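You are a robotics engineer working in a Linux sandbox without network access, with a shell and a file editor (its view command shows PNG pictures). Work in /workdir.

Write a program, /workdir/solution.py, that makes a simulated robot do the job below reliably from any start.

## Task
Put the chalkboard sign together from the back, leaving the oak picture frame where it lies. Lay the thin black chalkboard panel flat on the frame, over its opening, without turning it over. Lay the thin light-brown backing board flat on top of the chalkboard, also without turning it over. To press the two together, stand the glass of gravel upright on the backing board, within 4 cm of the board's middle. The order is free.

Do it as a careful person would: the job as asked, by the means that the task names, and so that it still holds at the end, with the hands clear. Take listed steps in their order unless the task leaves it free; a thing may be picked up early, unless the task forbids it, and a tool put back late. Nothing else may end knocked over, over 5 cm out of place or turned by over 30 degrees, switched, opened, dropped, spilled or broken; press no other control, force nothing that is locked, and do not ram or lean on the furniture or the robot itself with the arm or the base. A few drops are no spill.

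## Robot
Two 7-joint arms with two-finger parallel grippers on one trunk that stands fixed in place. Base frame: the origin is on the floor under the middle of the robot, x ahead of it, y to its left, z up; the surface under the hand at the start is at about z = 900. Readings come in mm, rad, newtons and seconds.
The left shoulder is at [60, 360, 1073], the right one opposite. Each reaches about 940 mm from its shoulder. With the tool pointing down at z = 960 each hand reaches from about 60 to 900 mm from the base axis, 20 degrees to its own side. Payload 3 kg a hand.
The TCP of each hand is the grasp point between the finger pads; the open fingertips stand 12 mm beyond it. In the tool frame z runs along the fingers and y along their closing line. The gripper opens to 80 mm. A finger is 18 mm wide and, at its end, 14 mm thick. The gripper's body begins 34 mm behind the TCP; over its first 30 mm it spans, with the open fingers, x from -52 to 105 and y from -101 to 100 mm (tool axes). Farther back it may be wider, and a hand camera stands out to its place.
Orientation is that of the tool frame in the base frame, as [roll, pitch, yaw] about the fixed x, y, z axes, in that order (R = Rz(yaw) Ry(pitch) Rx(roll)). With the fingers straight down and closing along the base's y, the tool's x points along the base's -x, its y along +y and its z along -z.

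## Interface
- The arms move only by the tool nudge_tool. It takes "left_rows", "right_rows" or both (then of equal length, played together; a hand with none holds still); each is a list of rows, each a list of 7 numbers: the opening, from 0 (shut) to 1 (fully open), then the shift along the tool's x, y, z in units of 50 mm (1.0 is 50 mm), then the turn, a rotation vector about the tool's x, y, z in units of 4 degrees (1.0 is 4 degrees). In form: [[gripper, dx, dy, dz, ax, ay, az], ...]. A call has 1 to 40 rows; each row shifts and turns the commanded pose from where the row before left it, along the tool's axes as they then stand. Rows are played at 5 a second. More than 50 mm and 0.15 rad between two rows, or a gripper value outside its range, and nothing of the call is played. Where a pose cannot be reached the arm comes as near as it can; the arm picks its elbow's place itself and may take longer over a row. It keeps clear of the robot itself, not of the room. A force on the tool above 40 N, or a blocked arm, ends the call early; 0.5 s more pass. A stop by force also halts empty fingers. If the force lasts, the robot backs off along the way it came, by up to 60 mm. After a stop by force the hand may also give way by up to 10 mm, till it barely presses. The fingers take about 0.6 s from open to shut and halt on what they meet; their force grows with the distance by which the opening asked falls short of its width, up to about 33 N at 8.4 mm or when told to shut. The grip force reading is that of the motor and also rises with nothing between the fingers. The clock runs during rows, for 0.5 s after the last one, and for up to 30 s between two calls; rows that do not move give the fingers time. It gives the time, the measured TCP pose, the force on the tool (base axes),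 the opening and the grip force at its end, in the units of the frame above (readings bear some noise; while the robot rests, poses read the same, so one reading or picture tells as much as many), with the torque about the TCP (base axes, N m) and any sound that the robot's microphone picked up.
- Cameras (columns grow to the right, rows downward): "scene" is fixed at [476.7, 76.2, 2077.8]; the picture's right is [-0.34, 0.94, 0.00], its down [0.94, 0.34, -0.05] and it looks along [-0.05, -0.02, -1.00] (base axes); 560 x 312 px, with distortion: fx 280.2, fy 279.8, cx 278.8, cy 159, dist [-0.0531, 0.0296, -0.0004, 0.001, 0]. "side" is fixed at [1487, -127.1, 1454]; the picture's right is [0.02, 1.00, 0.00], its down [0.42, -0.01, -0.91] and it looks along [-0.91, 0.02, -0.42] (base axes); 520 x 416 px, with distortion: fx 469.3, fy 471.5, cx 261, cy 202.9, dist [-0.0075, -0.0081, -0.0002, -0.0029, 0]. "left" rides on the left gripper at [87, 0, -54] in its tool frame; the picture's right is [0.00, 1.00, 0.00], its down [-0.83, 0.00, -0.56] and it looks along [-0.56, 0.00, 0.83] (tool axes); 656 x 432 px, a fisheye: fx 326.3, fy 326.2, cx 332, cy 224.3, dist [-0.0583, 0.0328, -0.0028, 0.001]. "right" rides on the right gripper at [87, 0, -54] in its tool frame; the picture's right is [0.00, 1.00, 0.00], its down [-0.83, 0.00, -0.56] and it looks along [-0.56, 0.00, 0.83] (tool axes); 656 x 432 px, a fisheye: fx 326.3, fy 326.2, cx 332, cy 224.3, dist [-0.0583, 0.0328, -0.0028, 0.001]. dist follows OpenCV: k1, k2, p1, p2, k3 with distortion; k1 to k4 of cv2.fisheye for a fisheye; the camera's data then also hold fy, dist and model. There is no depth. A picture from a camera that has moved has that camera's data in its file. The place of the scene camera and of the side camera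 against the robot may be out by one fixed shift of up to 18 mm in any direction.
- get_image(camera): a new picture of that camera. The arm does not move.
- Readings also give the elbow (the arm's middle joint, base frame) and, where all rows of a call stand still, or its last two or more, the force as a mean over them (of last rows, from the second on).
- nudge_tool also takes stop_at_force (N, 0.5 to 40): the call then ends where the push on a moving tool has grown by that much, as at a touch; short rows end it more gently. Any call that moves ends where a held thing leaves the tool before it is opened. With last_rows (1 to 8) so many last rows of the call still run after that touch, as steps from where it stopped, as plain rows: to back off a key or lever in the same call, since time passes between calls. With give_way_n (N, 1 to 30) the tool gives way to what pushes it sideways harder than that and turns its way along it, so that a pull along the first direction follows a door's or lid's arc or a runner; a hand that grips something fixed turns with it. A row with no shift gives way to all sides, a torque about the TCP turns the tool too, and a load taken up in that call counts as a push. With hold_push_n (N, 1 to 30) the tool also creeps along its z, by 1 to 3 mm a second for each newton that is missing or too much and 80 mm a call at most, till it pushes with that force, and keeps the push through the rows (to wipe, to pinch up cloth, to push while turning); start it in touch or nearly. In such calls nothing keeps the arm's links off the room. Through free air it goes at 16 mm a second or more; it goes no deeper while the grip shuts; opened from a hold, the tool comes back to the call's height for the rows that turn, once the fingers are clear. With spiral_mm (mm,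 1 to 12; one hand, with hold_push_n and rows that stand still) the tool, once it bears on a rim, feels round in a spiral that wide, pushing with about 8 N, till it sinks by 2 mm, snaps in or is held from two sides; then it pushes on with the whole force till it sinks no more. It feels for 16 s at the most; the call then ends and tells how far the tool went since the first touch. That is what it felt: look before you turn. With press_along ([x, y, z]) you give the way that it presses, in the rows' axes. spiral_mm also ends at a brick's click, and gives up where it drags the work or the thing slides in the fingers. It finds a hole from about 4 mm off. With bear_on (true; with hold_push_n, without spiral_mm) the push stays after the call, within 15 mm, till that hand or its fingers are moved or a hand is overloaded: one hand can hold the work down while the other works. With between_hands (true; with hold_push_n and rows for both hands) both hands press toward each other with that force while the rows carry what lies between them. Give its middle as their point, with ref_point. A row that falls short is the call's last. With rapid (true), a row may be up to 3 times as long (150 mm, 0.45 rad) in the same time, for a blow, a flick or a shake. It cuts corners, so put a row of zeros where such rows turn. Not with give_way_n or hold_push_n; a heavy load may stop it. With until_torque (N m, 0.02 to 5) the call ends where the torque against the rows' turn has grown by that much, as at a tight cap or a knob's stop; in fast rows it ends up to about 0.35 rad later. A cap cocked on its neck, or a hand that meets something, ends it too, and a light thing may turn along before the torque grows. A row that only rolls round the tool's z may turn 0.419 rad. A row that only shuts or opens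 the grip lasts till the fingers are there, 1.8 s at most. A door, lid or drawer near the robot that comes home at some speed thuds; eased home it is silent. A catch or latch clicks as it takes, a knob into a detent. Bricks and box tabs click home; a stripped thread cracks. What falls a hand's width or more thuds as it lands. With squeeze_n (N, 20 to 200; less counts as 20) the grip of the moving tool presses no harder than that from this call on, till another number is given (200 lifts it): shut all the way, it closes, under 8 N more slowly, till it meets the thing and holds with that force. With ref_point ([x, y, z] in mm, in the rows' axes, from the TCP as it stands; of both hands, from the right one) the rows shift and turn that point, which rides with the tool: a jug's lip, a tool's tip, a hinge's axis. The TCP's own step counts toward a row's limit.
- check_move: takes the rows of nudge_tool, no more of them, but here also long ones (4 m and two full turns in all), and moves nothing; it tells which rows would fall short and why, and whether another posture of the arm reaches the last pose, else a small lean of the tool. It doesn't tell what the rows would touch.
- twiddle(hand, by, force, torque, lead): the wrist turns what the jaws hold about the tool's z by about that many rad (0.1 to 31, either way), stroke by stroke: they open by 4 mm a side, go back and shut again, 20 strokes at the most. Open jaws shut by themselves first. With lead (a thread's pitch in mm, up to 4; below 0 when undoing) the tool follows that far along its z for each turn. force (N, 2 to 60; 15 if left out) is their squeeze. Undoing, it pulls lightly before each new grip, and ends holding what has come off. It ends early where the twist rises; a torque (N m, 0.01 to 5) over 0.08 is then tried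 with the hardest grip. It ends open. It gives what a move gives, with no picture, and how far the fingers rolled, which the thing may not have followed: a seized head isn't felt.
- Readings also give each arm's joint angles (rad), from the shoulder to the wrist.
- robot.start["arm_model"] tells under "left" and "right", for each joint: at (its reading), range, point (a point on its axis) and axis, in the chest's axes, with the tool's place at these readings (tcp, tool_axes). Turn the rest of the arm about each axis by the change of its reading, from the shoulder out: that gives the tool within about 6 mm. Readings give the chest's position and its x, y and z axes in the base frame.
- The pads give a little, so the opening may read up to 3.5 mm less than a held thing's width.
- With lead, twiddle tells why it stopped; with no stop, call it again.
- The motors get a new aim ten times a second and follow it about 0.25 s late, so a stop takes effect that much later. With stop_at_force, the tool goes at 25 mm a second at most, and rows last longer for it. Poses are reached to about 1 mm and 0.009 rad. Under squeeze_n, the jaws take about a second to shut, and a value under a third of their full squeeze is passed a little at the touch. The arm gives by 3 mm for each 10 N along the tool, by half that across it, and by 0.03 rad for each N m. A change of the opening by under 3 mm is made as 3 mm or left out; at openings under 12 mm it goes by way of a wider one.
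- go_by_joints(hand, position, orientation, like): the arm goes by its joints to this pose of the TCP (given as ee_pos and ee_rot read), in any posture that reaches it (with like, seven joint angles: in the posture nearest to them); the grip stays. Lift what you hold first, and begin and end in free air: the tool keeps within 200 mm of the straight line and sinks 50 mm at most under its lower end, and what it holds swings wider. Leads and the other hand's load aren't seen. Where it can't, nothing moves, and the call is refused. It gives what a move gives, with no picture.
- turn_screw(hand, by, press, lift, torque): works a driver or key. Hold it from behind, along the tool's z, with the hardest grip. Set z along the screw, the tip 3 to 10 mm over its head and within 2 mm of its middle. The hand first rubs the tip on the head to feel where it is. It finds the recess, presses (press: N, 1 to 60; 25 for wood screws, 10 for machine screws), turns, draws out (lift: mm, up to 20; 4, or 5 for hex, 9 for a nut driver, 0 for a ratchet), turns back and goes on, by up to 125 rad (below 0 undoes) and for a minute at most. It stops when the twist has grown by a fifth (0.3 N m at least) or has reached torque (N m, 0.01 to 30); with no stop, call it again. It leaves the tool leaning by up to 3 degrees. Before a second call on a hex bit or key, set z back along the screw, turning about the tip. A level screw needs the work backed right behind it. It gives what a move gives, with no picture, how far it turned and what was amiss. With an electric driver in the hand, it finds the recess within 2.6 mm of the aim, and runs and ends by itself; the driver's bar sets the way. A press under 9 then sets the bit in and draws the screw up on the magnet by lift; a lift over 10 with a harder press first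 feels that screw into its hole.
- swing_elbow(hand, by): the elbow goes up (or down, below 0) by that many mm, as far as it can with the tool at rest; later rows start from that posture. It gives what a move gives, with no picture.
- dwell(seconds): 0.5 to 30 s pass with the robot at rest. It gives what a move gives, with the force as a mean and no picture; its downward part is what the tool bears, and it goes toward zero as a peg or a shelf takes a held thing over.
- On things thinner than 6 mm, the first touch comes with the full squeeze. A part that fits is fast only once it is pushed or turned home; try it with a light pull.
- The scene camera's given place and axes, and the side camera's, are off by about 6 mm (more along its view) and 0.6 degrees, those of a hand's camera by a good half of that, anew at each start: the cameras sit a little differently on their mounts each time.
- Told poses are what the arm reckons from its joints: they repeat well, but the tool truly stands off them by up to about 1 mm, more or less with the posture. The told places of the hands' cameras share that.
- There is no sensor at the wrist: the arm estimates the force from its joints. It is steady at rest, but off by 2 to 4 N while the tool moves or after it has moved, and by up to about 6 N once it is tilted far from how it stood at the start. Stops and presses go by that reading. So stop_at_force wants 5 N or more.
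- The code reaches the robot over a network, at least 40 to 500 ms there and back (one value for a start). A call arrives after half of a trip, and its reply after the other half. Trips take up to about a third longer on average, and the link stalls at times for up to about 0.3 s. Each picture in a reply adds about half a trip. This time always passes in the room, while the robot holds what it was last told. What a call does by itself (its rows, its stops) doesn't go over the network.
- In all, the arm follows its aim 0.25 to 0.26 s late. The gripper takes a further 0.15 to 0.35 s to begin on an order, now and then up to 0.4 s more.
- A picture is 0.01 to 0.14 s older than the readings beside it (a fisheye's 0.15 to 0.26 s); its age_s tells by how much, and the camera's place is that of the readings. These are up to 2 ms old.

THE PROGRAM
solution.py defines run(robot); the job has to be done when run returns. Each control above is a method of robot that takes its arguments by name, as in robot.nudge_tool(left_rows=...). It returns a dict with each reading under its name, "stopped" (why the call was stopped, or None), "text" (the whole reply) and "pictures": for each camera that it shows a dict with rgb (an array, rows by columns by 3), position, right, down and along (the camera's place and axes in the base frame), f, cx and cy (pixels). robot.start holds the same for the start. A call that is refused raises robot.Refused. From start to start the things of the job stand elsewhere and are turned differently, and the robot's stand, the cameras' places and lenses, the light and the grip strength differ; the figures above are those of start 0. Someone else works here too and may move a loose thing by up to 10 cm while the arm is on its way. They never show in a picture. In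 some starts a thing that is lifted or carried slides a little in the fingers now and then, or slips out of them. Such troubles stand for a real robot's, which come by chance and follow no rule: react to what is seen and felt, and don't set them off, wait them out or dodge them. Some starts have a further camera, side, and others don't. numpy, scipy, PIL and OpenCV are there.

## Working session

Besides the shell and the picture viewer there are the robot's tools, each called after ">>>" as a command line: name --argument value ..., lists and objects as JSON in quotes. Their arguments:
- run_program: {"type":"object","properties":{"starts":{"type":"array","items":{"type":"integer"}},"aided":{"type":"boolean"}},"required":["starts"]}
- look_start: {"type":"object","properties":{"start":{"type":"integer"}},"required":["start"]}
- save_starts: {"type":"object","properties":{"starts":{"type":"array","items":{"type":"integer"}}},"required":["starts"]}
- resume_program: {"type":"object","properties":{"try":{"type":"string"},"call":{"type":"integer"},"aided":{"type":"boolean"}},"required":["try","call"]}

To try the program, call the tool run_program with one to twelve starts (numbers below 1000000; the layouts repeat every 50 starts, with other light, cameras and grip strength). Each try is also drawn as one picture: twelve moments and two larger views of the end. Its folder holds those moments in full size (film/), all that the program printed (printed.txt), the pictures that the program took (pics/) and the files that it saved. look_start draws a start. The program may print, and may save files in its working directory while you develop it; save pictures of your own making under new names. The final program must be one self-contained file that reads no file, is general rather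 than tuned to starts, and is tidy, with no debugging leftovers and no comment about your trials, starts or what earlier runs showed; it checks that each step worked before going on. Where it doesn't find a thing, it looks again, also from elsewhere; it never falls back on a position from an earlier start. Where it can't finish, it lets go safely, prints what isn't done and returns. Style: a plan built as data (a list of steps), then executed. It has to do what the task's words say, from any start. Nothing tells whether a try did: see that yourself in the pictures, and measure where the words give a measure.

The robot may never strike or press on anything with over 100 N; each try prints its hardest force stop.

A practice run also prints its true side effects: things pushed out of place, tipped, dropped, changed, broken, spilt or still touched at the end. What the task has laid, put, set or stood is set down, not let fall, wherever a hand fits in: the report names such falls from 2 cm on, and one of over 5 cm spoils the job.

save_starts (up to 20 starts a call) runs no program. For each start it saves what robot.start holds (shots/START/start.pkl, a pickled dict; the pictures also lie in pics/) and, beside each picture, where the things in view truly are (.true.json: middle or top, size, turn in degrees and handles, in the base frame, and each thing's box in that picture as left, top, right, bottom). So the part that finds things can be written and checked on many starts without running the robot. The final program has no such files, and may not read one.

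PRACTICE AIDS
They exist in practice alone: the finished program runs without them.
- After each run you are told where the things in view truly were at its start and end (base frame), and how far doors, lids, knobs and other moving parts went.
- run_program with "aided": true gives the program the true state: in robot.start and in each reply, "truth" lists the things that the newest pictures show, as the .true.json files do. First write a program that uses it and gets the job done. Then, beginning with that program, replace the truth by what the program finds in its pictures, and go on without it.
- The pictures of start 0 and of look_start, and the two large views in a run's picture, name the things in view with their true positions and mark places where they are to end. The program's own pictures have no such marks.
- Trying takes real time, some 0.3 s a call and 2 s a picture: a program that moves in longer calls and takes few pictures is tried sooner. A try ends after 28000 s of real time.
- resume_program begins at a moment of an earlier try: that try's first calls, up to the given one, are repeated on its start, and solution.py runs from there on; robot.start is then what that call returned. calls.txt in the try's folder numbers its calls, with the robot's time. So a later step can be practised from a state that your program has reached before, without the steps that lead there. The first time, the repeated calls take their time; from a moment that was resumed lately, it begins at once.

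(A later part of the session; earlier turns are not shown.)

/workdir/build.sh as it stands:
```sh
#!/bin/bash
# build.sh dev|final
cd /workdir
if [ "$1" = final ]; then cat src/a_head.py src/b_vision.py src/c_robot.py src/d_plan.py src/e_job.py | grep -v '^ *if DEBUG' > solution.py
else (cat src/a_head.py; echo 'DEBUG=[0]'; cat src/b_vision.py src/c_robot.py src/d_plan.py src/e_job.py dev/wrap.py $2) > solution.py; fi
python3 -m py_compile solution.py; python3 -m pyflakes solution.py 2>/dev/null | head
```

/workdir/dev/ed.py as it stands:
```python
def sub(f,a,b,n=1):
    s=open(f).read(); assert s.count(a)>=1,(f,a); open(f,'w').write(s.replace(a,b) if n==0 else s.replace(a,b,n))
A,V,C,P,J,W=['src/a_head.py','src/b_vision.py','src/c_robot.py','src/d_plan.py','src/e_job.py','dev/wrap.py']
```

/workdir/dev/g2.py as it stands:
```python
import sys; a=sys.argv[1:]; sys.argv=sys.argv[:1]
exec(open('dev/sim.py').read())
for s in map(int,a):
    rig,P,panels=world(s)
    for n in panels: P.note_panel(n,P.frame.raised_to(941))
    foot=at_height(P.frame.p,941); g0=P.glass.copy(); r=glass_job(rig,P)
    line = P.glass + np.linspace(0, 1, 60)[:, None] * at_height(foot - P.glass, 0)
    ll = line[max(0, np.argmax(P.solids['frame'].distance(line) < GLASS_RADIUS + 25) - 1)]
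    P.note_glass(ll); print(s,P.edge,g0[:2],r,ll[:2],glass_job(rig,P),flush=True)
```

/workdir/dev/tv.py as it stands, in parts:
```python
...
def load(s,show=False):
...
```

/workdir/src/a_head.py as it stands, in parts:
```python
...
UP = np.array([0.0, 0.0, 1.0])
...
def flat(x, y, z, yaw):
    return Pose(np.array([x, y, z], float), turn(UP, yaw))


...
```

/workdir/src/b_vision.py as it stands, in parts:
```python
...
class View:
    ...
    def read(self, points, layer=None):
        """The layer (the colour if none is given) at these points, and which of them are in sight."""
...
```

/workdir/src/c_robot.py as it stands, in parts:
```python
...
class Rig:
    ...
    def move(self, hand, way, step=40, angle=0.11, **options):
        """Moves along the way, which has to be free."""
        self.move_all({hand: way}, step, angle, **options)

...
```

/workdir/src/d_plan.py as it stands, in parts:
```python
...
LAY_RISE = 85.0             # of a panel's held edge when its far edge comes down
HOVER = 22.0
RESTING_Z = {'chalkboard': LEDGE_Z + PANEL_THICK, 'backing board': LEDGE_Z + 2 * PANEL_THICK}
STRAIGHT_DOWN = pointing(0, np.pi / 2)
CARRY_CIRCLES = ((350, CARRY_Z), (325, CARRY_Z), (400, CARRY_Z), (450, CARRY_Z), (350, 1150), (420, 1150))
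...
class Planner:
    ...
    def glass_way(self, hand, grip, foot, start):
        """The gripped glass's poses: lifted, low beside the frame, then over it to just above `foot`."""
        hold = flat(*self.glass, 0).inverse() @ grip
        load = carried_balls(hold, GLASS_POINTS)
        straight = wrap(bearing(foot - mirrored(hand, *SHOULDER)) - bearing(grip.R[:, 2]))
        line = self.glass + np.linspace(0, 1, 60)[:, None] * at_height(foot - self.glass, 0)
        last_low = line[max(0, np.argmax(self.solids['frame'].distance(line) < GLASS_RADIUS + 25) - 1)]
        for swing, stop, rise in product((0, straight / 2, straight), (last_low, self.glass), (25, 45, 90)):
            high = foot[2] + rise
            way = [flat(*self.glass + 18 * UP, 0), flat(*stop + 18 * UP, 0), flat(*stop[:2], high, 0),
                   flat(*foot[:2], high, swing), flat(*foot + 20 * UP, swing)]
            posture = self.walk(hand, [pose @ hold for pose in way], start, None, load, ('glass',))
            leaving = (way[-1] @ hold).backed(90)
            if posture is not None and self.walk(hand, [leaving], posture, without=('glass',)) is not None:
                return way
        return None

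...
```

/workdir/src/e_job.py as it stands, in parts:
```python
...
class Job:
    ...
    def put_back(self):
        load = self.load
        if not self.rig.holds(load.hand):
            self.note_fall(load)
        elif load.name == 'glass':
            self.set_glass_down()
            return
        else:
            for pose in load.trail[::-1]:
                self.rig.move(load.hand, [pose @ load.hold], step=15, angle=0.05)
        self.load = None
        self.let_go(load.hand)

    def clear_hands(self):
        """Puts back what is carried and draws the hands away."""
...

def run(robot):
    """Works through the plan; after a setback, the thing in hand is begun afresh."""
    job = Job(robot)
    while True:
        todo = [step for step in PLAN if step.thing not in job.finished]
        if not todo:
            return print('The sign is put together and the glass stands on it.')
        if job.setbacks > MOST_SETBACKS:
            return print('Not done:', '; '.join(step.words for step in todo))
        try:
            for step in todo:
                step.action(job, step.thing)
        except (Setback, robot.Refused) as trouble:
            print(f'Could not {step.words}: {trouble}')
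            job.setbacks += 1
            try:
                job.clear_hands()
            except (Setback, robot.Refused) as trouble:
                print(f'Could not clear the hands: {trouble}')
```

>>> run_program --starts '[126,261,251,279,277,273,256,254,255,269,264,268]' --aided true

```text
start 126: the program ran to its end; ended at 449 s after 240 calls; force stops 0; side effects: none; picture: runs/031_start126/film.png
truly, at the start (base frame, mm): chalkboard panel middle [400.0, 446.0, 901.0], turned -7.0 degrees; oak picture frame middle [582.0, 28.0, 921.0], turned -85.0 degrees; backing board middle [370.0, -350.0, 901.0], turned 180.0 degrees; glass of gravel middle [902.0, -33.0, 950.0], turned 52.0 degrees; glue gun trigger middle [671.0, 348.0, 1038.0], slid to -0.0 (shut 0.0, open 14.0); cotton rag middle [567.0, -422.0, 907.0], its own corners [[523.0, -335.0, 907.0], [532.0, -538.0, 909.0], [644.0, -510.0, 901.0], [593.0, -308.0, 901.0]], 44% lying open; cordless glue gun middle [693.0, 342.0, 1025.0], turned -14.0 degrees; lettering sheet middle [755.0, -412.0, 900.0], its own corners [[619.0, -300.0, 900.0], [612.0, -515.0, 900.0], [891.0, -525.0, 900.0], [898.0, -309.0, 900.0]], 100% lying open; battery pack middle [646.0, 354.0, 923.0], turned -14.0 degrees; staple gun lever middle [882.0, -296.0, 911.0], turned to -0.0 degrees (shut 0.0, open 25.0); chalk marker middle [589.0, -620.0, 908.0], turned 2.0 degrees
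truly, at the end (base frame, mm): chalkboard panel middle [582.0, 28.0, 938.0], turned -85.0 degrees; oak picture frame middle [582.0, 28.0, 921.0], turned -85.0 degrees; backing board middle [582.0, 28.0, 940.0], turned -85.0 degrees; glass of gravel middle [585.0, 29.0, 991.0], turned 52.0 degrees; cordless glue gun middle [693.0, 342.0, 1025.0], turned -14.0 degrees; glue gun trigger middle [671.0, 348.0, 1038.0], slid to -0.0 (shut 0.0, open 14.0); battery pack middle [646.0, 354.0, 923.0], turned -14.0 degrees
truly, parts that move: glue gun trigger slides from 0 (shut) to 14 (open) mm: -0 at the start, -0 to -0 on the way, -0 at the end; staple gun lever turns from 0 (shut) to 25 (open) degrees: -0 at the start, -0 to -0 on the way, -0 at the end; glue gun switch slides from 0 (shut) to 11 (open) mm: 11 at the start, 11 to 11 on the way, 11 at the end
The sign is put together and the glass stands on it.

start 261: the program ran to its end; ended at 405 s after 224 calls; force stops 0; side effects: none; picture: runs/031_start261/film.png
truly, at the start (base frame, mm): chalkboard panel middle [472.0, 400.0, 901.0], turned 1.0 degrees; oak picture frame middle [480.0, 0.0, 921.0], turned 0.0 degrees; backing board middle [420.0, -400.0, 901.0], turned -180.0 degrees; glass of gravel middle [903.0, -19.0, 950.0], turned 82.0 degrees; glue gun switch middle [704.0, 329.0, 1088.0], slid to 11.0 (shut 0.0, open 11.0); cotton rag middle [617.0, -472.0, 907.0], its own corners [[573.0, -385.0, 907.0], [582.0, -588.0, 909.0], [694.0, -560.0, 901.0], [643.0, -358.0, 901.0]], 44% lying open; cordless glue gun middle [743.0, 293.0, 1025.0], turned -14.0 degrees; glue gun trigger middle [721.0, 298.0, 1038.0], slid to -0.0 (shut 0.0, open 14.0); battery pack middle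 [696.0, 304.0, 923.0], turned -14.0 degrees; lettering sheet middle [805.0, -462.0, 900.0], its own corners [[669.0, -349.0, 900.0], [662.0, -565.0, 900.0], [941.0, -574.0, 900.0], [948.0, -359.0, 900.0]], 100% lying open; chalk marker middle [639.0, -670.0, 908.0], turned 2.0 degrees; masking tape middle [550.0, -695.0, 912.0], turned -70.0 degrees; pencil middle [665.0, -685.0, 904.0], turned 86.0 degrees
truly, at the end (base frame, mm): chalkboard panel middle [481.0, 1.0, 938.0], turned 0.0 degrees; oak picture frame middle [480.0, 0.0, 921.0], turned 0.0 degrees; backing board middle [481.0, 1.0, 940.0], turned 180.0 degrees; glass of gravel middle [482.0, 1.0, 991.0], turned 80.0 degrees; glue gun switch middle [704.0, 329.0, 1088.0], slid to 11.0 (shut 0.0, open 11.0); cordless glue gun middle [743.0, 293.0, 1025.0], turned -14.0 degrees; glue gun trigger middle [721.0, 298.0, 1038.0], slid to -0.0 (shut 0.0, open 14.0); battery pack middle [696.0, 304.0, 923.0], turned -14.0 degrees
truly, parts that move: glue gun switch slides from 0 (shut) to 11 (open) mm: 11 at the start, 11 to 11 on the way, 11 at the end; glue gun trigger slides from 0 (shut) to 14 (open) mm: -0 at the start, -0 to -0 on the way, -0 at the end; staple gun lever turns from 0 (shut) to 25 (open) degrees: -0 at the start, -0 to -0 on the way, -0 at the end
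Could not bring the glass to the frame: the glass has slid in the fingers
The sign is put together and the glass stands on it.

start 251: the program ran to its end; ended at 341 s after 206 calls; force stops 0; side effects: none; picture: runs/031_start251/film.png
truly, at the start (base frame, mm): chalkboard panel middle [441.0, 397.0, 901.0], turned -7.0 degrees; oak picture frame middle [452.0, -21.0, 921.0], turned -3.0 degrees; backing board middle [420.0, -400.0, 901.0], turned -180.0 degrees; glass of gravel middle [907.0, -74.0, 950.0], turned -109.0 degrees; cordless glue gun middle [743.0, 293.0, 1025.0], turned -14.0 degrees; glue gun trigger middle [721.0, 298.0, 1038.0], slid to -0.0 (shut 0.0, open 14.0); battery pack middle [696.0, 304.0, 923.0], turned -14.0 degrees; cotton rag middle [617.0, -472.0, 907.0], its own corners [[573.0, -385.0, 907.0], [582.0, -588.0, 909.0], [694.0, -560.0, 901.0], [643.0, -358.0, 901.0]], 44% lying open; lettering sheet middle [805.0, -462.0, 900.0], its own corners [[669.0, -349.0, 900.0], [662.0, -565.0, 900.0], [941.0, -574.0, 900.0], [948.0, -359.0, 900.0]], 100% lying open; chalk marker middle [639.0, -670.0, 908.0], turned 2.0 degrees; small foam pumpkin middle [780.0, 522.0, 921.0], turned -90.0 degrees
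truly, at the end (base frame, mm): chalkboard panel middle [452.0, -20.0, 938.0], turned -3.0 degrees; oak picture frame middle [452.0, -21.0, 921.0], turned -3.0 degrees; backing board middle [451.0, -21.0, 940.0], turned 177.0 degrees; glass of gravel middle [451.0, -21.0, 991.0], turned -109.0 degrees; cordless glue gun middle [743.0, 293.0, 1025.0], turned -14.0 degrees; glue gun trigger middle [721.0, 298.0, 1038.0], slid to -0.0 (shut 0.0, open 14.0); battery pack middle [696.0, 304.0, 923.0], turned -14.0 degrees
truly, parts that move: glue gun trigger slides from 0 (shut) to 14 (open) mm: -0 at the start, -0 to -0 on the way, -0 at the end; glue gun switch slides from 0 (shut) to 11 (open) mm: 11 at the start, 11 to 11 on the way, 11 at the end; staple gun lever turns from 0 (shut) to 25 (open) degrees: -0 at the start, -0 to -0 on the way, -0 at the end
The sign is put together and the glass stands on it.

start 279: the program ran to its end; ended at 382 s after 187 calls; force stops 0; side effects: none; picture: runs/031_start279/film.png
truly, at the start (base frame, mm): chalkboard panel middle [420.0, 410.0, 901.0], turned 0.0 degrees; oak picture frame middle [631.0, -13.0, 921.0], turned -177.0 degrees; backing board middle [420.0, -400.0, 901.0], turned -180.0 degrees; glass of gravel middle [899.0, -178.0, 950.0], turned -19.0 degrees; cotton rag middle [617.0, -472.0, 907.0], its own corners [[573.0, -385.0, 907.0], [582.0, -588.0, 909.0], [694.0, -560.0, 901.0], [643.0, -358.0, 901.0]], 44% lying open; cordless glue gun middle [743.0, 293.0, 1025.0], turned -14.0 degrees; glue gun trigger middle [721.0, 298.0, 1038.0], slid to -0.0 (shut 0.0, open 14.0); battery pack middle [696.0, 304.0, 923.0], turned -14.0 degrees; masking tape middle [550.0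, -695.0, 912.0], turned -70.0 degrees; chalk marker middle [639.0, -670.0, 908.0], turned 2.0 degrees; lettering sheet middle [805.0, -462.0, 900.0], its own corners [[669.0, -349.0, 900.0], [662.0, -565.0, 900.0], [941.0, -574.0, 900.0], [948.0, -359.0, 900.0]], 100% lying open; pencil middle [665.0, -685.0, 904.0], turned 86.0 degrees; berry sprig middle [392.0, -751.0, 912.0], turned -20.0 degrees; marker cap middle [643.0, -723.0, 909.0], turned 2.0 degrees
truly, at the end (base frame, mm): chalkboard panel middle [632.0, -13.0, 938.0], turned 3.0 degrees; oak picture frame middle [631.0, -13.0, 921.0], turned -177.0 degrees; backing board middle [632.0, -13.0, 940.0], turned -177.0 degrees; glass of gravel middle [638.0, -10.0, 991.0], turned -17.0 degrees; cordless glue gun middle [743.0, 293.0, 1025.0], turned -14.0 degrees; glue gun trigger middle [721.0, 298.0, 1038.0], slid to -0.0 (shut 0.0, open 14.0); battery pack middle [696.0, 304.0, 923.0], turned -14.0 degrees
truly, parts that move: glue gun trigger slides from 0 (shut) to 14 (open) mm: -0 at the start, -0 to -0 on the way, -0 at the end; glue gun switch slides from 0 (shut) to 11 (open) mm: 11 at the start, 11 to 11 on the way, 11 at the end; staple gun lever turns from 0 (shut) to 25 (open) degrees: -0 at the start, -0 to -0 on the way, -0 at the end
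The sign is put together and the glass stands on it.

start 277: the program ran to its end; ended at 434 s after 251 calls; force stops 0; side effects: none; picture: runs/031_start277/film.png
truly, at the start (base frame, mm): chalkboard panel middle [370.0, 460.0, 901.0], turned 0.0 degrees; oak picture frame middle [430.0, 50.0, 921.0], turned 0.0 degrees; backing board middle [370.0, -350.0, 901.0], turned -180.0 degrees; glass of gravel middle [888.0, 60.0, 950.0], turned -108.0 degrees; cordless glue gun middle [693.0, 343.0, 1025.0], turned -14.0 degrees; glue gun trigger middle [671.0, 348.0, 1038.0], slid to -0.0 (shut 0.0, open 14.0); battery pack middle [646.0, 354.0, 923.0], turned -14.0 degrees; cotton rag middle [567.0, -422.0, 907.0], its own corners [[523.0, -335.0, 907.0], [532.0, -538.0, 909.0], [644.0, -510.0, 901.0], [593.0, -308.0, 901.0]], 44% lying open; small foam pumpkin middle [730.0, 572.0, 921.0], turned -90.0 degrees; lettering sheet middle [755.0, -412.0, 900.0], its own corners [[619.0, -299.0, 900.0], [612.0, -515.0, 900.0], [891.0, -524.0, 900.0], [898.0, -309.0, 900.0]], 100% lying open; acorn middle [751.0, 622.0, 911.0], turned -149.0 degrees; chalk marker middle [589.0, -620.0, 908.0], turned 2.0 degrees; small foam pumpkin middle [670.0, 650.0, 922.0], turned -60.0 degrees
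truly, at the end (base frame, mm): chalkboard panel middle [430.0, 50.0, 938.0], turned 0.0 degrees; oak picture frame middle [430.0, 50.0, 921.0], turned 0.0 degrees; backing board middle [431.0, 49.0, 940.0], turned 180.0 degrees; glass of gravel middle [430.0, 50.0, 991.0], turned -98.0 degrees; cordless glue gun middle [693.0, 343.0, 1025.0], turned -14.0 degrees; glue gun trigger middle [671.0, 348.0, 1038.0], slid to -0.0 (shut 0.0, open 14.0); battery pack middle [646.0, 354.0, 923.0], turned -14.0 degrees; cotton rag middle [567.0, -422.0, 907.0], its own corners [[523.0, -335.0, 907.0], [532.0, -538.0, 909.0], [644.0, -510.0, 901.0], [593.0, -308.0, 901.0]], 44% lying open
truly, parts that move: glue gun trigger slides from 0 (shut) to 14 (open) mm: -0 at the start, -0 to -0 on the way, -0 at the end; glue gun switch slides from 0 (shut) to 11 (open) mm: 11 at the start, 11 to 11 on the way, 11 at the end; staple gun lever turns from 0 (shut) to 25 (open) degrees: -0 at the start, -0 to -0 on the way, -0 at the end
Could not slide the chalkboard to the table's edge: the chalkboard is not seen where it was
Could not bring the glass to the frame: the glass has slid in the fingers
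Could not stand the glass on the backing board: a move was stopped: stopped in row 1 (left hand): the held thing left the tool; the commanded pose is now the measured one
The sign is put together and the glass stands on it.

start 273: the program ran to its end; ended at 382 s after 194 calls; force stops 0; side effects: none; picture: runs/031_start273/film.png
truly, at the start (base frame, mm): chalkboard panel middle [389.0, 396.0, 901.0], turned -178.0 degrees; oak picture frame middle [416.0, -63.0, 921.0], turned -83.0 degrees; backing board middle [355.0, -466.0, 901.0], turned 2.0 degrees; glass of gravel middle [591.0, -330.0, 950.0], turned 48.0 degrees; cotton rag middle [567.0, -522.0, 907.0], its own corners [[523.0, -435.0, 907.0], [532.0, -638.0, 909.0], [644.0, -610.0, 901.0], [593.0, -408.0, 901.0]], 44% lying open; cordless glue gun middle [693.0, 243.0, 1025.0], turned -14.0 degrees; glue gun trigger middle [671.0, 248.0, 1038.0], slid to -0.0 (shut 0.0, open 14.0); battery pack middle [646.0, 254.0, 923.0], turned -14.0 degrees; lettering sheet middle [755.0, -512.0, 900.0], its own corners [[619.0, -399.0, 900.0], [612.0, -615.0, 900.0], [891.0, -624.0, 900.0], [898.0, -409.0, 900.0]], 100% lying open; chalk marker middle [589.0, -720.0, 908.0], turned 2.0 degrees; masking tape middle [500.0, -745.0, 912.0], turned -70.0 degrees; pencil middle [615.0, -735.0, 904.0], turned 86.0 degrees
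truly, at the end (base frame, mm): chalkboard panel middle [416.0, -63.0, 938.0], turned 97.0 degrees; oak picture frame middle [416.0, -63.0, 921.0], turned -82.0 degrees; backing board middle [415.0, -63.0, 940.0], turned 97.0 degrees; glass of gravel middle [416.0, -63.0, 991.0], turned 48.0 degrees; cordless glue gun middle [693.0, 243.0, 1025.0], turned -14.0 degrees; glue gun trigger middle [671.0, 248.0, 1038.0], slid to -0.0 (shut 0.0, open 14.0); battery pack middle [646.0, 254.0, 923.0], turned -14.0 degrees
truly, parts that move: glue gun trigger slides from 0 (shut) to 14 (open) mm: -0 at the start, -0 to -0 on the way, -0 at the end; glue gun switch slides from 0 (shut) to 11 (open) mm: 11 at the start, 11 to 11 on the way, 11 at the end; staple gun lever turns from 0 (shut) to 25 (open) degrees: -0 at the start, -0 to -0 on the way, -0 at the end
The sign is put together and the glass stands on it.

start 256: the program ran to its end; ended at 421 s after 200 calls; force stops 0; side effects: none; picture: runs/031_start256/film.png
truly, at the start (base frame, mm): chalkboard panel middle [391.0, 434.0, 901.0], turned 86.0 degrees; oak picture frame middle [430.0, 0.0, 921.0], turned 0.0 degrees; backing board middle [370.0, -400.0, 901.0], turned -180.0 degrees; glass of gravel middle [622.0, -273.0, 950.0], turned -157.0 degrees; cordless glue gun middle [693.0, 293.0, 1025.0], turned -14.0 degrees; glue gun trigger middle [671.0, 298.0, 1038.0], slid to -0.0 (shut 0.0, open 14.0); glue gun switch middle [654.0, 329.0, 1088.0], slid to 11.0 (shut 0.0, open 11.0); cotton rag middle [567.0, -472.0, 907.0], its own corners [[523.0, -385.0, 907.0], [532.0, -588.0, 909.0], [644.0, -560.0, 901.0], [593.0, -358.0, 901.0]], 44% lying open; battery pack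 middle [646.0, 304.0, 923.0], turned -14.0 degrees; lettering sheet middle [755.0, -462.0, 900.0], its own corners [[619.0, -349.0, 900.0], [612.0, -565.0, 900.0], [891.0, -574.0, 900.0], [898.0, -359.0, 900.0]], 100% lying open; chalk marker middle [589.0, -670.0, 908.0], turned 2.0 degrees; masking tape middle [500.0, -695.0, 912.0], turned -70.0 degrees; pencil middle [615.0, -685.0, 904.0], turned 86.0 degrees; silk dahlia middle [694.0, -690.0, 921.0], turned -70.0 degrees; marker cap middle [593.0, -723.0, 909.0], turned 2.0 degrees; staple gun lever middle [882.0, -346.0, 911.0], turned to -0.0 degrees (shut 0.0, open 25.0)
truly, at the end (base frame, mm): chalkboard panel middle [431.0, 0.0, 938.0], turned 0.0 degrees; oak picture frame middle [430.0, 0.0, 921.0], turned 0.0 degrees; backing board middle [431.0, 0.0, 940.0], turned 180.0 degrees; glass of gravel middle [432.0, 3.0, 991.0], turned -156.0 degrees; glue gun switch middle [654.0, 329.0, 1088.0], slid to 11.0 (shut 0.0, open 11.0); cordless glue gun middle [693.0, 293.0, 1025.0], turned -14.0 degrees; glue gun trigger middle [671.0, 298.0, 1038.0], slid to -0.0 (shut 0.0, open 14.0); battery pack middle [646.0, 304.0, 923.0], turned -14.0 degrees
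truly, parts that move: glue gun trigger slides from 0 (shut) to 14 (open) mm: -0 at the start, -0 to -0 on the way, -0 at the end; glue gun switch slides from 0 (shut) to 11 (open) mm: 11 at the start, 11 to 11 on the way, 11 at the end; staple gun lever turns from 0 (shut) to 25 (open) degrees: -0 at the start, -0 to -0 on the way, -0 at the end
The sign is put together and the glass stands on it.

start 254: the program ran to its end; ended at 410 s after 212 calls; force stops 0; side effects: none; picture: runs/031_start254/film.png
truly, at the start (base frame, mm): chalkboard panel middle [370.0, 410.0, 901.0], turned 0.0 degrees; oak picture frame middle [410.0, 2.0, 921.0], turned 0.0 degrees; backing board middle [370.0, -400.0, 901.0], turned 180.0 degrees; glass of gravel middle [721.0, 81.0, 950.0], turned 149.0 degrees; cordless glue gun middle [693.0, 292.0, 1025.0], turned -14.0 degrees; glue gun trigger middle [671.0, 298.0, 1038.0], slid to -0.0 (shut 0.0, open 14.0); battery pack middle [646.0, 304.0, 923.0], turned -14.0 degrees; cotton rag middle [567.0, -472.0, 907.0], its own corners [[523.0, -385.0, 907.0], [532.0, -588.0, 909.0], [644.0, -560.0, 901.0], [593.0, -358.0, 901.0]], 44% lying open; lettering sheet middle [755.0, -462.0, 900.0], its own corners [[619.0, -350.0, 900.0], [612.0, -565.0, 900.0], [891.0, -575.0, 900.0], [898.0, -359.0, 900.0]], 100% lying open; small foam pumpkin middle [730.0, 522.0, 921.0], turned -90.0 degrees; chalk marker middle [589.0, -670.0, 908.0], turned 2.0 degrees
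truly, at the end (base frame, mm): chalkboard panel middle [410.0, 3.0, 938.0], turned 0.0 degrees; oak picture frame middle [410.0, 2.0, 921.0], turned 0.0 degrees; backing board middle [410.0, 2.0, 940.0], turned -180.0 degrees; glass of gravel middle [410.0, 7.0, 991.0], turned 149.0 degrees; cordless glue gun middle [693.0, 292.0, 1025.0], turned -14.0 degrees; glue gun trigger middle [671.0, 298.0, 1038.0], slid to -0.0 (shut 0.0, open 14.0); battery pack middle [646.0, 304.0, 923.0], turned -14.0 degrees
truly, parts that move: glue gun trigger slides from 0 (shut) to 14 (open) mm: -0 at the start, -0 to -0 on the way, -0 at the end; glue gun switch slides from 0 (shut) to 11 (open) mm: 11 at the start, 11 to 11 on the way, 11 at the end
Could not pick up the glass: the glass is not seen where it was
The sign is put together and the glass stands on it.

start 255: the program ran to its end; ended at 453 s after 227 calls; force stops 0; side effects: none; picture: runs/031_start255/film.png
truly, at the start (base frame, mm): chalkboard panel middle [370.0, 410.0, 901.0], turned 0.0 degrees; oak picture frame middle [390.0, 26.0, 921.0], turned -176.0 degrees; backing board middle [370.0, -400.0, 901.0], turned -180.0 degrees; glass of gravel middle [785.0, -124.0, 950.0], turned 139.0 degrees; glue gun trigger middle [671.0, 298.0, 1038.0], slid to -0.0 (shut 0.0, open 14.0); glue gun switch middle [654.0, 329.0, 1088.0], slid to 11.0 (shut 0.0, open 11.0); cordless glue gun middle [693.0, 293.0, 1025.0], turned -14.0 degrees; battery pack middle [646.0, 304.0, 923.0], turned -14.0 degrees; cotton rag middle [567.0, -472.0, 907.0], its own corners [[523.0, -385.0, 907.0], [532.0, -588.0, 909.0], [644.0, -560.0, 901.0], [593.0, -358.0, 901.0]], 44% lying open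; lettering sheet middle [755.0, -462.0, 900.0], its own corners [[619.0, -349.0, 900.0], [612.0, -565.0, 900.0], [891.0, -574.0, 900.0], [898.0, -359.0, 900.0]], 100% lying open; chalk marker middle [589.0, -670.0, 908.0], turned 2.0 degrees; masking tape middle [500.0, -695.0, 912.0], turned -70.0 degrees; small foam pumpkin middle [730.0, 522.0, 921.0], turned -90.0 degrees; pencil middle [615.0, -685.0, 904.0], turned 86.0 degrees; staple gun lever middle [882.0, -346.0, 911.0], turned to -0.0 degrees (shut 0.0, open 25.0)
truly, at the end (base frame, mm): chalkboard panel middle [390.0, 26.0, 938.0], turned 4.0 degrees; oak picture frame middle [390.0, 26.0, 921.0], turned -176.0 degrees; backing board middle [391.0, 26.0, 940.0], turned -176.0 degrees; glass of gravel middle [389.0, 26.0, 991.0], turned 140.0 degrees; glue gun switch middle [654.0, 329.0, 1088.0], slid to 11.0 (shut 0.0, open 11.0); cordless glue gun middle [693.0, 293.0, 1025.0], turned -14.0 degrees; glue gun trigger middle [671.0, 298.0, 1038.0], slid to -0.0 (shut 0.0, open 14.0); battery pack middle [646.0, 304.0, 923.0], turned -14.0 degrees
truly, parts that move: glue gun trigger slides from 0 (shut) to 14 (open) mm: -0 at the start, -0 to -0 on the way, -0 at the end; glue gun switch slides from 0 (shut) to 11 (open) mm: 11 at the start, 11 to 11 on the way, 11 at the end; staple gun lever turns from 0 (shut) to 25 (open) degrees: -0 at the start, -0 to -0 on the way, -0 at the end
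Could not pick up the chalkboard: the chalkboard does not sit in the fingers as it was gripped
The sign is put together and the glass stands on it.

start 269: the program ran to its end; ended at 359 s after 186 calls; force stops 0; side effects: none; picture: runs/031_start269/film.png
truly, at the start (base frame, mm): chalkboard panel middle [470.0, 360.0, 901.0], turned 0.0 degrees; oak picture frame middle [530.0, -50.0, 921.0], turned 0.0 degrees; backing board middle [470.0, -450.0, 901.0], turned -180.0 degrees; glass of gravel middle [822.0, -300.0, 950.0], turned -95.0 degrees; cotton rag middle [667.0, -522.0, 907.0], its own corners [[623.0, -435.0, 907.0], [632.0, -638.0, 909.0], [744.0, -610.0, 901.0], [693.0, -408.0, 901.0]], 44% lying open; masking tape middle [600.0, -745.0, 912.0], turned -70.0 degrees; lettering sheet middle [855.0, -512.0, 900.0], its own corners [[719.0, -399.0, 900.0], [712.0, -615.0, 900.0], [991.0, -624.0, 900.0], [998.0, -409.0, 900.0]], 100% lying open
truly, at the end (base frame, mm): chalkboard panel middle [530.0, -50.0, 938.0], turned 0.0 degrees; oak picture frame middle [530.0, -50.0, 921.0], turned 0.0 degrees; backing board middle [529.0, -51.0, 940.0], turned -180.0 degrees; glass of gravel middle [531.0, -49.0, 991.0], turned -95.0 degrees; cordless glue gun middle [793.0, 243.0, 1025.0], turned -14.0 degrees; glue gun trigger middle [771.0, 248.0, 1038.0], slid to -0.0 (shut 0.0, open 14.0)
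truly, parts that move: glue gun trigger slides from 0 (shut) to 14 (open) mm: -0 at the start, -0 to -0 on the way, -0 at the end; glue gun switch slides from 0 (shut) to 11 (open) mm: 11 at the start, 11 to 11 on the way, 11 at the end; staple gun lever turns from 0 (shut) to 25 (open) degrees: -0 at the start, -0 to -0 on the way, -0 at the end
The sign is put together and the glass stands on it.

start 264: the program ran to its end; ended at 379 s after 222 calls; force stops 0; side effects: none; picture: runs/031_start264/film.png
truly, at the start (base frame, mm): chalkboard panel middle [410.0, 362.0, 901.0], turned 2.0 degrees; oak picture frame middle [430.0, -50.0, 921.0], turned 0.0 degrees; backing board middle [370.0, -450.0, 901.0], turned -180.0 degrees; glass of gravel middle [859.0, -31.0, 950.0], turned -60.0 degrees; glue gun switch middle [654.0, 279.0, 1088.0], slid to 11.0 (shut 0.0, open 11.0); cordless glue gun middle [693.0, 243.0, 1025.0], turned -14.0 degrees; glue gun trigger middle [671.0, 248.0, 1038.0], slid to -0.0 (shut 0.0, open 14.0); cotton rag middle [567.0, -522.0, 907.0], its own corners [[523.0, -435.0, 907.0], [532.0, -638.0, 909.0], [644.0, -610.0, 901.0], [593.0, -408.0, 901.0]], 44% lying open; battery pack middle [646.0, 254.0, 923.0], turned -14.0 degrees; lettering sheet middle [755.0, -512.0, 900.0], its own corners [[619.0, -399.0, 900.0], [612.0, -615.0, 900.0], [891.0, -624.0, 900.0], [898.0, -409.0, 900.0]], 100% lying open; chalk marker middle [589.0, -720.0, 908.0], turned 2.0 degrees; staple gun lever middle [882.0, -396.0, 911.0], turned to -0.0 degrees (shut 0.0, open 25.0); masking tape middle [500.0, -745.0, 912.0], turned -70.0 degrees; pencil middle [615.0, -735.0, 904.0], turned 86.0 degrees
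truly, at the end (base frame, mm): chalkboard panel middle [429.0, -49.0, 938.0], turned 0.0 degrees; oak picture frame middle [430.0, -50.0, 921.0], turned 0.0 degrees; backing board middle [429.0, -50.0, 940.0], turned -180.0 degrees; glass of gravel middle [433.0, -46.0, 991.0], turned -60.0 degrees; glue gun switch middle [654.0, 279.0, 1088.0], slid to 11.0 (shut 0.0, open 11.0); cordless glue gun middle [693.0, 243.0, 1025.0], turned -14.0 degrees; glue gun trigger middle [671.0, 248.0, 1038.0], slid to -0.0 (shut 0.0, open 14.0); battery pack middle [646.0, 254.0, 923.0], turned -14.0 degrees
truly, parts that move: glue gun switch slides from 0 (shut) to 11 (open) mm: 11 at the start, 11 to 11 on the way, 11 at the end; glue gun trigger slides from 0 (shut) to 14 (open) mm: -0 at the start, -0 to -0 on the way, -0 at the end; staple gun lever turns from 0 (shut) to 25 (open) degrees: -0 at the start, -0 to -0 on the way, -0 at the end
The sign is put together and the glass stands on it.

start 268: the program ran to its end; ended at 356 s after 187 calls; force stops 0; side effects: none; picture: runs/031_start268/film.png
truly, at the start (base frame, mm): chalkboard panel middle [376.0, 431.0, 901.0], turned 6.0 degrees; oak picture frame middle [430.0, 0.0, 921.0], turned 0.0 degrees; backing board middle [370.0, -400.0, 901.0], turned 180.0 degrees; glass of gravel middle [743.0, 56.0, 950.0], turned 71.0 degrees; cotton rag middle [567.0, -472.0, 907.0], its own corners [[523.0, -385.0, 907.0], [532.0, -588.0, 909.0], [644.0, -560.0, 901.0], [593.0, -358.0, 901.0]], 44% lying open; cordless glue gun middle [693.0, 292.0, 1025.0], turned -14.0 degrees; glue gun trigger middle [671.0, 298.0, 1038.0], slid to -0.0 (shut 0.0, open 14.0); battery pack middle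 [646.0, 304.0, 923.0], turned -14.0 degrees; lettering sheet middle [755.0, -462.0, 900.0], its own corners [[619.0, -350.0, 900.0], [612.0, -565.0, 900.0], [891.0, -575.0, 900.0], [898.0, -359.0, 900.0]], 100% lying open; chalk marker middle [589.0, -670.0, 908.0], turned 2.0 degrees; masking tape middle [500.0, -695.0, 912.0], turned -70.0 degrees
truly, at the end (base frame, mm): chalkboard panel middle [430.0, 0.0, 938.0], turned 0.0 degrees; oak picture frame middle [430.0, 0.0, 921.0], turned 0.0 degrees; backing board middle [429.0, -1.0, 940.0], turned 180.0 degrees; glass of gravel middle [429.0, 1.0, 991.0], turned 72.0 degrees; cordless glue gun middle [693.0, 292.0, 1025.0], turned -14.0 degrees; glue gun trigger middle [671.0, 298.0, 1038.0], slid to -0.0 (shut 0.0, open 14.0); battery pack middle [646.0, 304.0, 923.0], turned -14.0 degrees
truly, parts that move: glue gun trigger slides from 0 (shut) to 14 (open) mm: -0 at the start, -0 to -0 on the way, -0 at the end; glue gun switch slides from 0 (shut) to 11 (open) mm: 11 at the start, 11 to 11 on the way, 11 at the end; staple gun lever turns from 0 (shut) to 25 (open) degrees: -0 at the start, -0 to -0 on the way, -0 at the end
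The sign is put together and the glass stands on it.
```

```bash
cd /workdir; sed -n '/pick up the glass/,$p' runs/031_start277/log.txt | cut -c1-170; echo; sed -n '/pick up the glass/,$p' runs/031_start254/log.txt | cut -c1-170 | head -8; echo; grep -B3 -A3 SETBACK runs/031_start255/log.txt | cut -c1-170; grep -B3 -A5 SETBACK runs/031_start261/log.txt | cut -c1-170; grep -c "BY JOINTS" runs/031*/log.txt | tr '\n' ' '
```

```text
173  319 pick up the glass
176  322  glass left [888.5  60.5 900. ] 0.69 0.24 err [0.5 0.5] -72.0 | z 950.0 tilt 0
179  326  rim (array([2., 0.]), 0.52)
185  338 bring the glass to the frame
186  339  force [-1.3, 0.9, -6.7] 73.6 65
188  340  stayed (0.96, array([0., 0.])) [889.0, 61.0, 967.0]
189  345  force [-0.7, 0.8, -2.4] 73.0 65
191  346  stayed (0.06, array([ 0. , -2.5])) [687.0, 47.0, 959.0]
191  346 SETBACK the glass has slid in the fingers {}
198  358 pick up the glass
201  362  CHANGED ('changed', 'glass', array([713.5,  40. , 900. ]))
201  362  glass left [713.5  40.  900. ] 0.65 0.15 err [-0.5  1. ] -87.0 | z 950.0 tilt 0
204  366  rim (array([ 3. , -0.5]), 0.65)
210  377 bring the glass to the frame
211  379  force [0.6, 0.3, -5.2] 73.3 80
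213  380  stayed (0.96, array([0., 0.])) [715.0, 39.0, 969.0]
214  382  force [1.0, 0.1, -5.5] 73.3 80
216  383  stayed (0.93, array([0., 0.])) [657.0, 41.0, 968.0]
216  383 stand the glass on the backing board
218  385   stopped: stopped in row 1 (left hand): the held thing left the tool; the commanded pose is now the measured one [ 651.3   42.2 1044.5] [0.3, 1.3, -1.8]
218  385 SETBACK a move was stopped: stopped in row 1 (left hand): the held thing left the tool; the commanded pose is now the measured one {}
219  387  holds False 63.4 0.2
222  393 pick up the glass
225  396  glass left [654.5  41.  900. ] 0.50 0.17 err [-0.5  1. ] -82.0 | z 950.0 tilt 0
228  400  rim (array([ 2. , -0.5]), 0.63)
234  411 bring the glass to the frame
235  413  force [0.6, 0.3, -5.1] 73.0 80
237  414  stayed (0.96, array([0., 0.])) [656.0, 41.0, 968.0]
238  415  force [1.4, 1.0, -5.0] 73.0 80
240  416  stayed (0.96, array([0., 0.])) [656.0, 41.0, 969.0]
240  416 stand the glass on the backing board
247  428 check the sign
250  431  glass left [429.   50.5 941. ] 0.47 0.15 err [-1.   0.5] -82.0 | z 991.0 tilt 0
251  434 cpu 26

176  353 pick up the glass
179  356  glass left [724.  81. 900.] 0.54 0.22 err [3. 0.] 31.0 | z 950.0 tilt 0
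182  360 SETBACK the glass is not seen where it was {}
183  364 pick up the glass
186  367  glass left [724.5  81.  900. ] 0.54 0.22 err [3.5 0. ] 31.0 | z 950.0 tilt 0
189  371  rim (array([ 9.5, -7. ]), 0.26)
195  383 bring the glass to the frame
196  385  force [0.2, -0.6, -4.3] 73.3 80

 51   97  confirm 1.0 6799 err [-1. -1.] 0.3 | z 901.0 tilt 0
 54  104  pinched 0 0 20 2.2 28.0
 59  112  hold (np.float64(16.2), (3, 72), 'err [-6.8 13.1] 0.4 | z 1060.0 tilt 0') || expected err [-1.4 -1. ] 0.1 | 
 59  112 SETBACK the chalkboard does not sit in the fingers as it was gripped {}
 67  132 slide the chalkboard to the table's edge
 70  136  panel [288.6 464.7] 32.8 err [-1.4 -0.3] -0.2 | z 901.0 tilt 0
 71  139 pick up the chalkboard
186  348  stayed (0.97, array([0., 0.])) [903.0, -19.0, 968.0]
187  352  force [0.7, 1.9, -2.3] 73.1 55
189  354  stayed (0.46, array([0., 0.])) [711.0, -8.0, 966.0]
189  354 SETBACK the glass has slid in the fingers {}
195  365 pick up the glass
198  368  glass right [710.5  -8.5 900. ] 0.51 0.12 err [-1.5 -0.5] -80.0 | z 950.0 tilt 0
201  372  rim (array([1., 0.]), 0.7)
207  383 bring the glass to the frame
208  384  force [-0.6, 0.7, -5.0] 71.5 80
runs/031_start126/log.txt:0 runs/031_start251/log.txt:0 runs/031_start254/log.txt:0 runs/031_start255/log.txt:0 runs/031_start256/log.txt:0 runs/031_start261/log.txt:0 runs/031_start264/log.txt:0 runs/031_start268/log.txt:1 runs/031_start269/log.txt:0 runs/031_start273/log.txt:0 runs/031_start277/log.txt:0 runs/031_start279/log.txt:0 
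```

```bash
cd /workdir; grep -B3 -A1 "BY JOINTS" runs/031_start268/log.txt | cut -c1-170; python3 - <<'EOF'
exec(open('dev/ed.py').read())
sub(P,'''product((0, straight / 2, straight), (last_low, self.glass), (25, 45, 90)):
            high = foot[2] + rise
            way = [flat(*self.glass + 18 * UP, 0), flat(*stop + 18 * UP, 0), flat(*stop[:2], high, 0),
                   flat(*foot[:2], high, swing), flat(*foot + 20 * UP, swing)]
''','''product((0, straight / 2, straight), (last_low, self.glass), (0, 15, 55)):
            low, high = GLASS_LIFT * UP, foot[2] + GLASS_LIFT + rise
            way = [flat(*self.glass + low, 0), flat(*stop + low, 0), flat(*stop[:2], high, 0),
                   flat(*foot[:2], high, swing), flat(*foot + low, swing)]
''')
sub(P,'''HOVER = 22.0
''','''HOVER = 22.0
GLASS_LIFT = 34.0           # as much as the grip is deep, so that a glass that slides in the fingers is never dragged
''')
EOF
./build.sh dev; (for k in 0 1; do python3 dev/g2.py $(seq $((k*15)) $((k*15+14))) > /tmp/g$k.txt 2>&1 & done; wait); cat /tmp/g[01].txt | sed "s/flip //g; s/swing //g; s/pitch //g; s/[(),']//g" | cut -c1-100
```

```text
 69  125  hold (np.float64(2.6), (0, 114), 'err [-1.3  0.9] -0.4 | z 1003.0 tilt 15') || expected err [-0.2 -0.4] -0.7 |
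 74  138  touch 16.8 w 0.0 None
 79  149 seat the chalkboard in the rebate
 80  152  BY JOINTS left [ 1.   0.8 -1.9  1.1  0.8  2.5 -0.5]
 84  160  panel [427.8   1.1] 0.0 err [-1.2  1.1] 0.0 | z 938.0 tilt 0
0 360 [818.  54.] left 80 0 0 1 [759.  43.] left 80 0 0 1
1 310 [907. -74.] right 55 -0 0 1 [683. -48.] right 80 0 0 1
2 360 [880. 205.] left 55 65 0 1 [755. 150.] left 80 -0 0 1
3 360 [861.  16.] left 65 -0 0 1 [760.  11.] left 80 0 0 1
4 260 [721.  81.] left 80 0 0 1 [637.  60.] left 80 -0 0 1
5 260 [ 785. -124.] right 80 -0 0 1 [624. -63.] right 80 0 0 1
6 260 [ 622. -273.] right 80 0 0 1 [ 615. -264.] right 80 0 0 1
7 410 [ 920. -217.] right 65 -0 0 1 [ 793. -146.] right 80 0 0 1
8 310 [736. 134.] left 80 0 0 2 [677. 105.] left 80 -0 0 1
9 360 [865. -12.] right 65 -0 0 1 [757.  -8.] right 80 -0 0 1
10 310 [857.  17.] left 65 0 0 1 [710.  10.] left 80 0 0 1
11 310 [903. -19.] right 45 0 0 1 [709. -10.] right 80 -0 0 1
12 310 [ 727. -105.] right 80 0 0 1 [706. -96.] right 80 0 0 1
13 310 [929. -68.] right 45 0 0 1 [694. -33.] right 80 -0 0 1
14 260 [859. -31.] right 65 0 0 1 [655. -40.] right 80 -0 0 1
15 310 [889. 110.] left 65 -0 0 1 [852. 103.] left 65 0 0 1
16 360 [877.   7.] left 55 0 0 1 [807.   1.] left 65 -0 0 1
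17 360 [ 872. -177.] right 65 -0 0 1 [ 756. -134.] right 80 0 0 1
18 260 [743.  56.] left 80 -0 0 1 [658.  41.] left 80 -0 0 1
19 360 [ 822. -300.] right 80 -0 0 1 [ 758. -245.] right 80 -0 0 1
20 310 [ 924. -164.] right 55 0 0 1 [ 894. -147.] right 65 -0 0 1
21 260 [908.  22.] left 45 -0 0 1 [695.  45.] left 80 -0 0 1
22 310 [762. 106.] left 80 -0 0 1 [709.  86.] left 80 -0 0 1
23 260 [ 591. -330.] right 80 -0 0 1 [ 555. -276.] right 80 0 0 1
24 260 [847. -91.] right 65 -0 0 1 [656. -72.] right 80 -0 0 1
25 410 [832.   9.] left 65 0 0 1 [806.   8.] left 65 -0 0 1
26 260 [902. -33.] right 55 0 0 1 [859. -25.] right 65 0 0 1
27 260 [888.  60.] left 55 0 0 1 [655.  55.] left 80 0 0 1
28 310 [ 789. -276.] right 80 -0 0 1 [ 705. -201.] right 80 0 0 1
29 310 [ 899. -178.] right 65 0 0 1 [ 867. -158.] right 65 -0 0 1
```

```bash
cd /workdir; python3 - <<'EOF'
exec(open('dev/ed.py').read())
sub(J,'''            for pose in load.trail[::-1]:
                self.rig.move(load.hand, [pose @ load.hold], step=15, angle=0.05)
''','''            while load.trail:
                self.rig.move(load.hand, [load.trail.pop() @ load.hold], step=15, angle=0.05)
''')
sub(J,'''            job.setbacks += 1
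            try:
                job.clear_hands()
            except (Setback, robot.Refused) as trouble:
                print(f'Could not clear the hands: {trouble}')
''','''            job.setbacks += 1
            recover(job, robot)
''')
sub(J,'''def run(robot):''','''def recover(job, robot):
    for _ in range(3):
        try:
            return job.clear_hands()
        except (Setback, robot.Refused) as trouble:
            print(f'Could not clear the hands: {trouble}')


def run(robot):''')
EOF
./build.sh dev; awk 'length>120 && !/if DEBUG/' src/*.py
```

```text
(no output)
```

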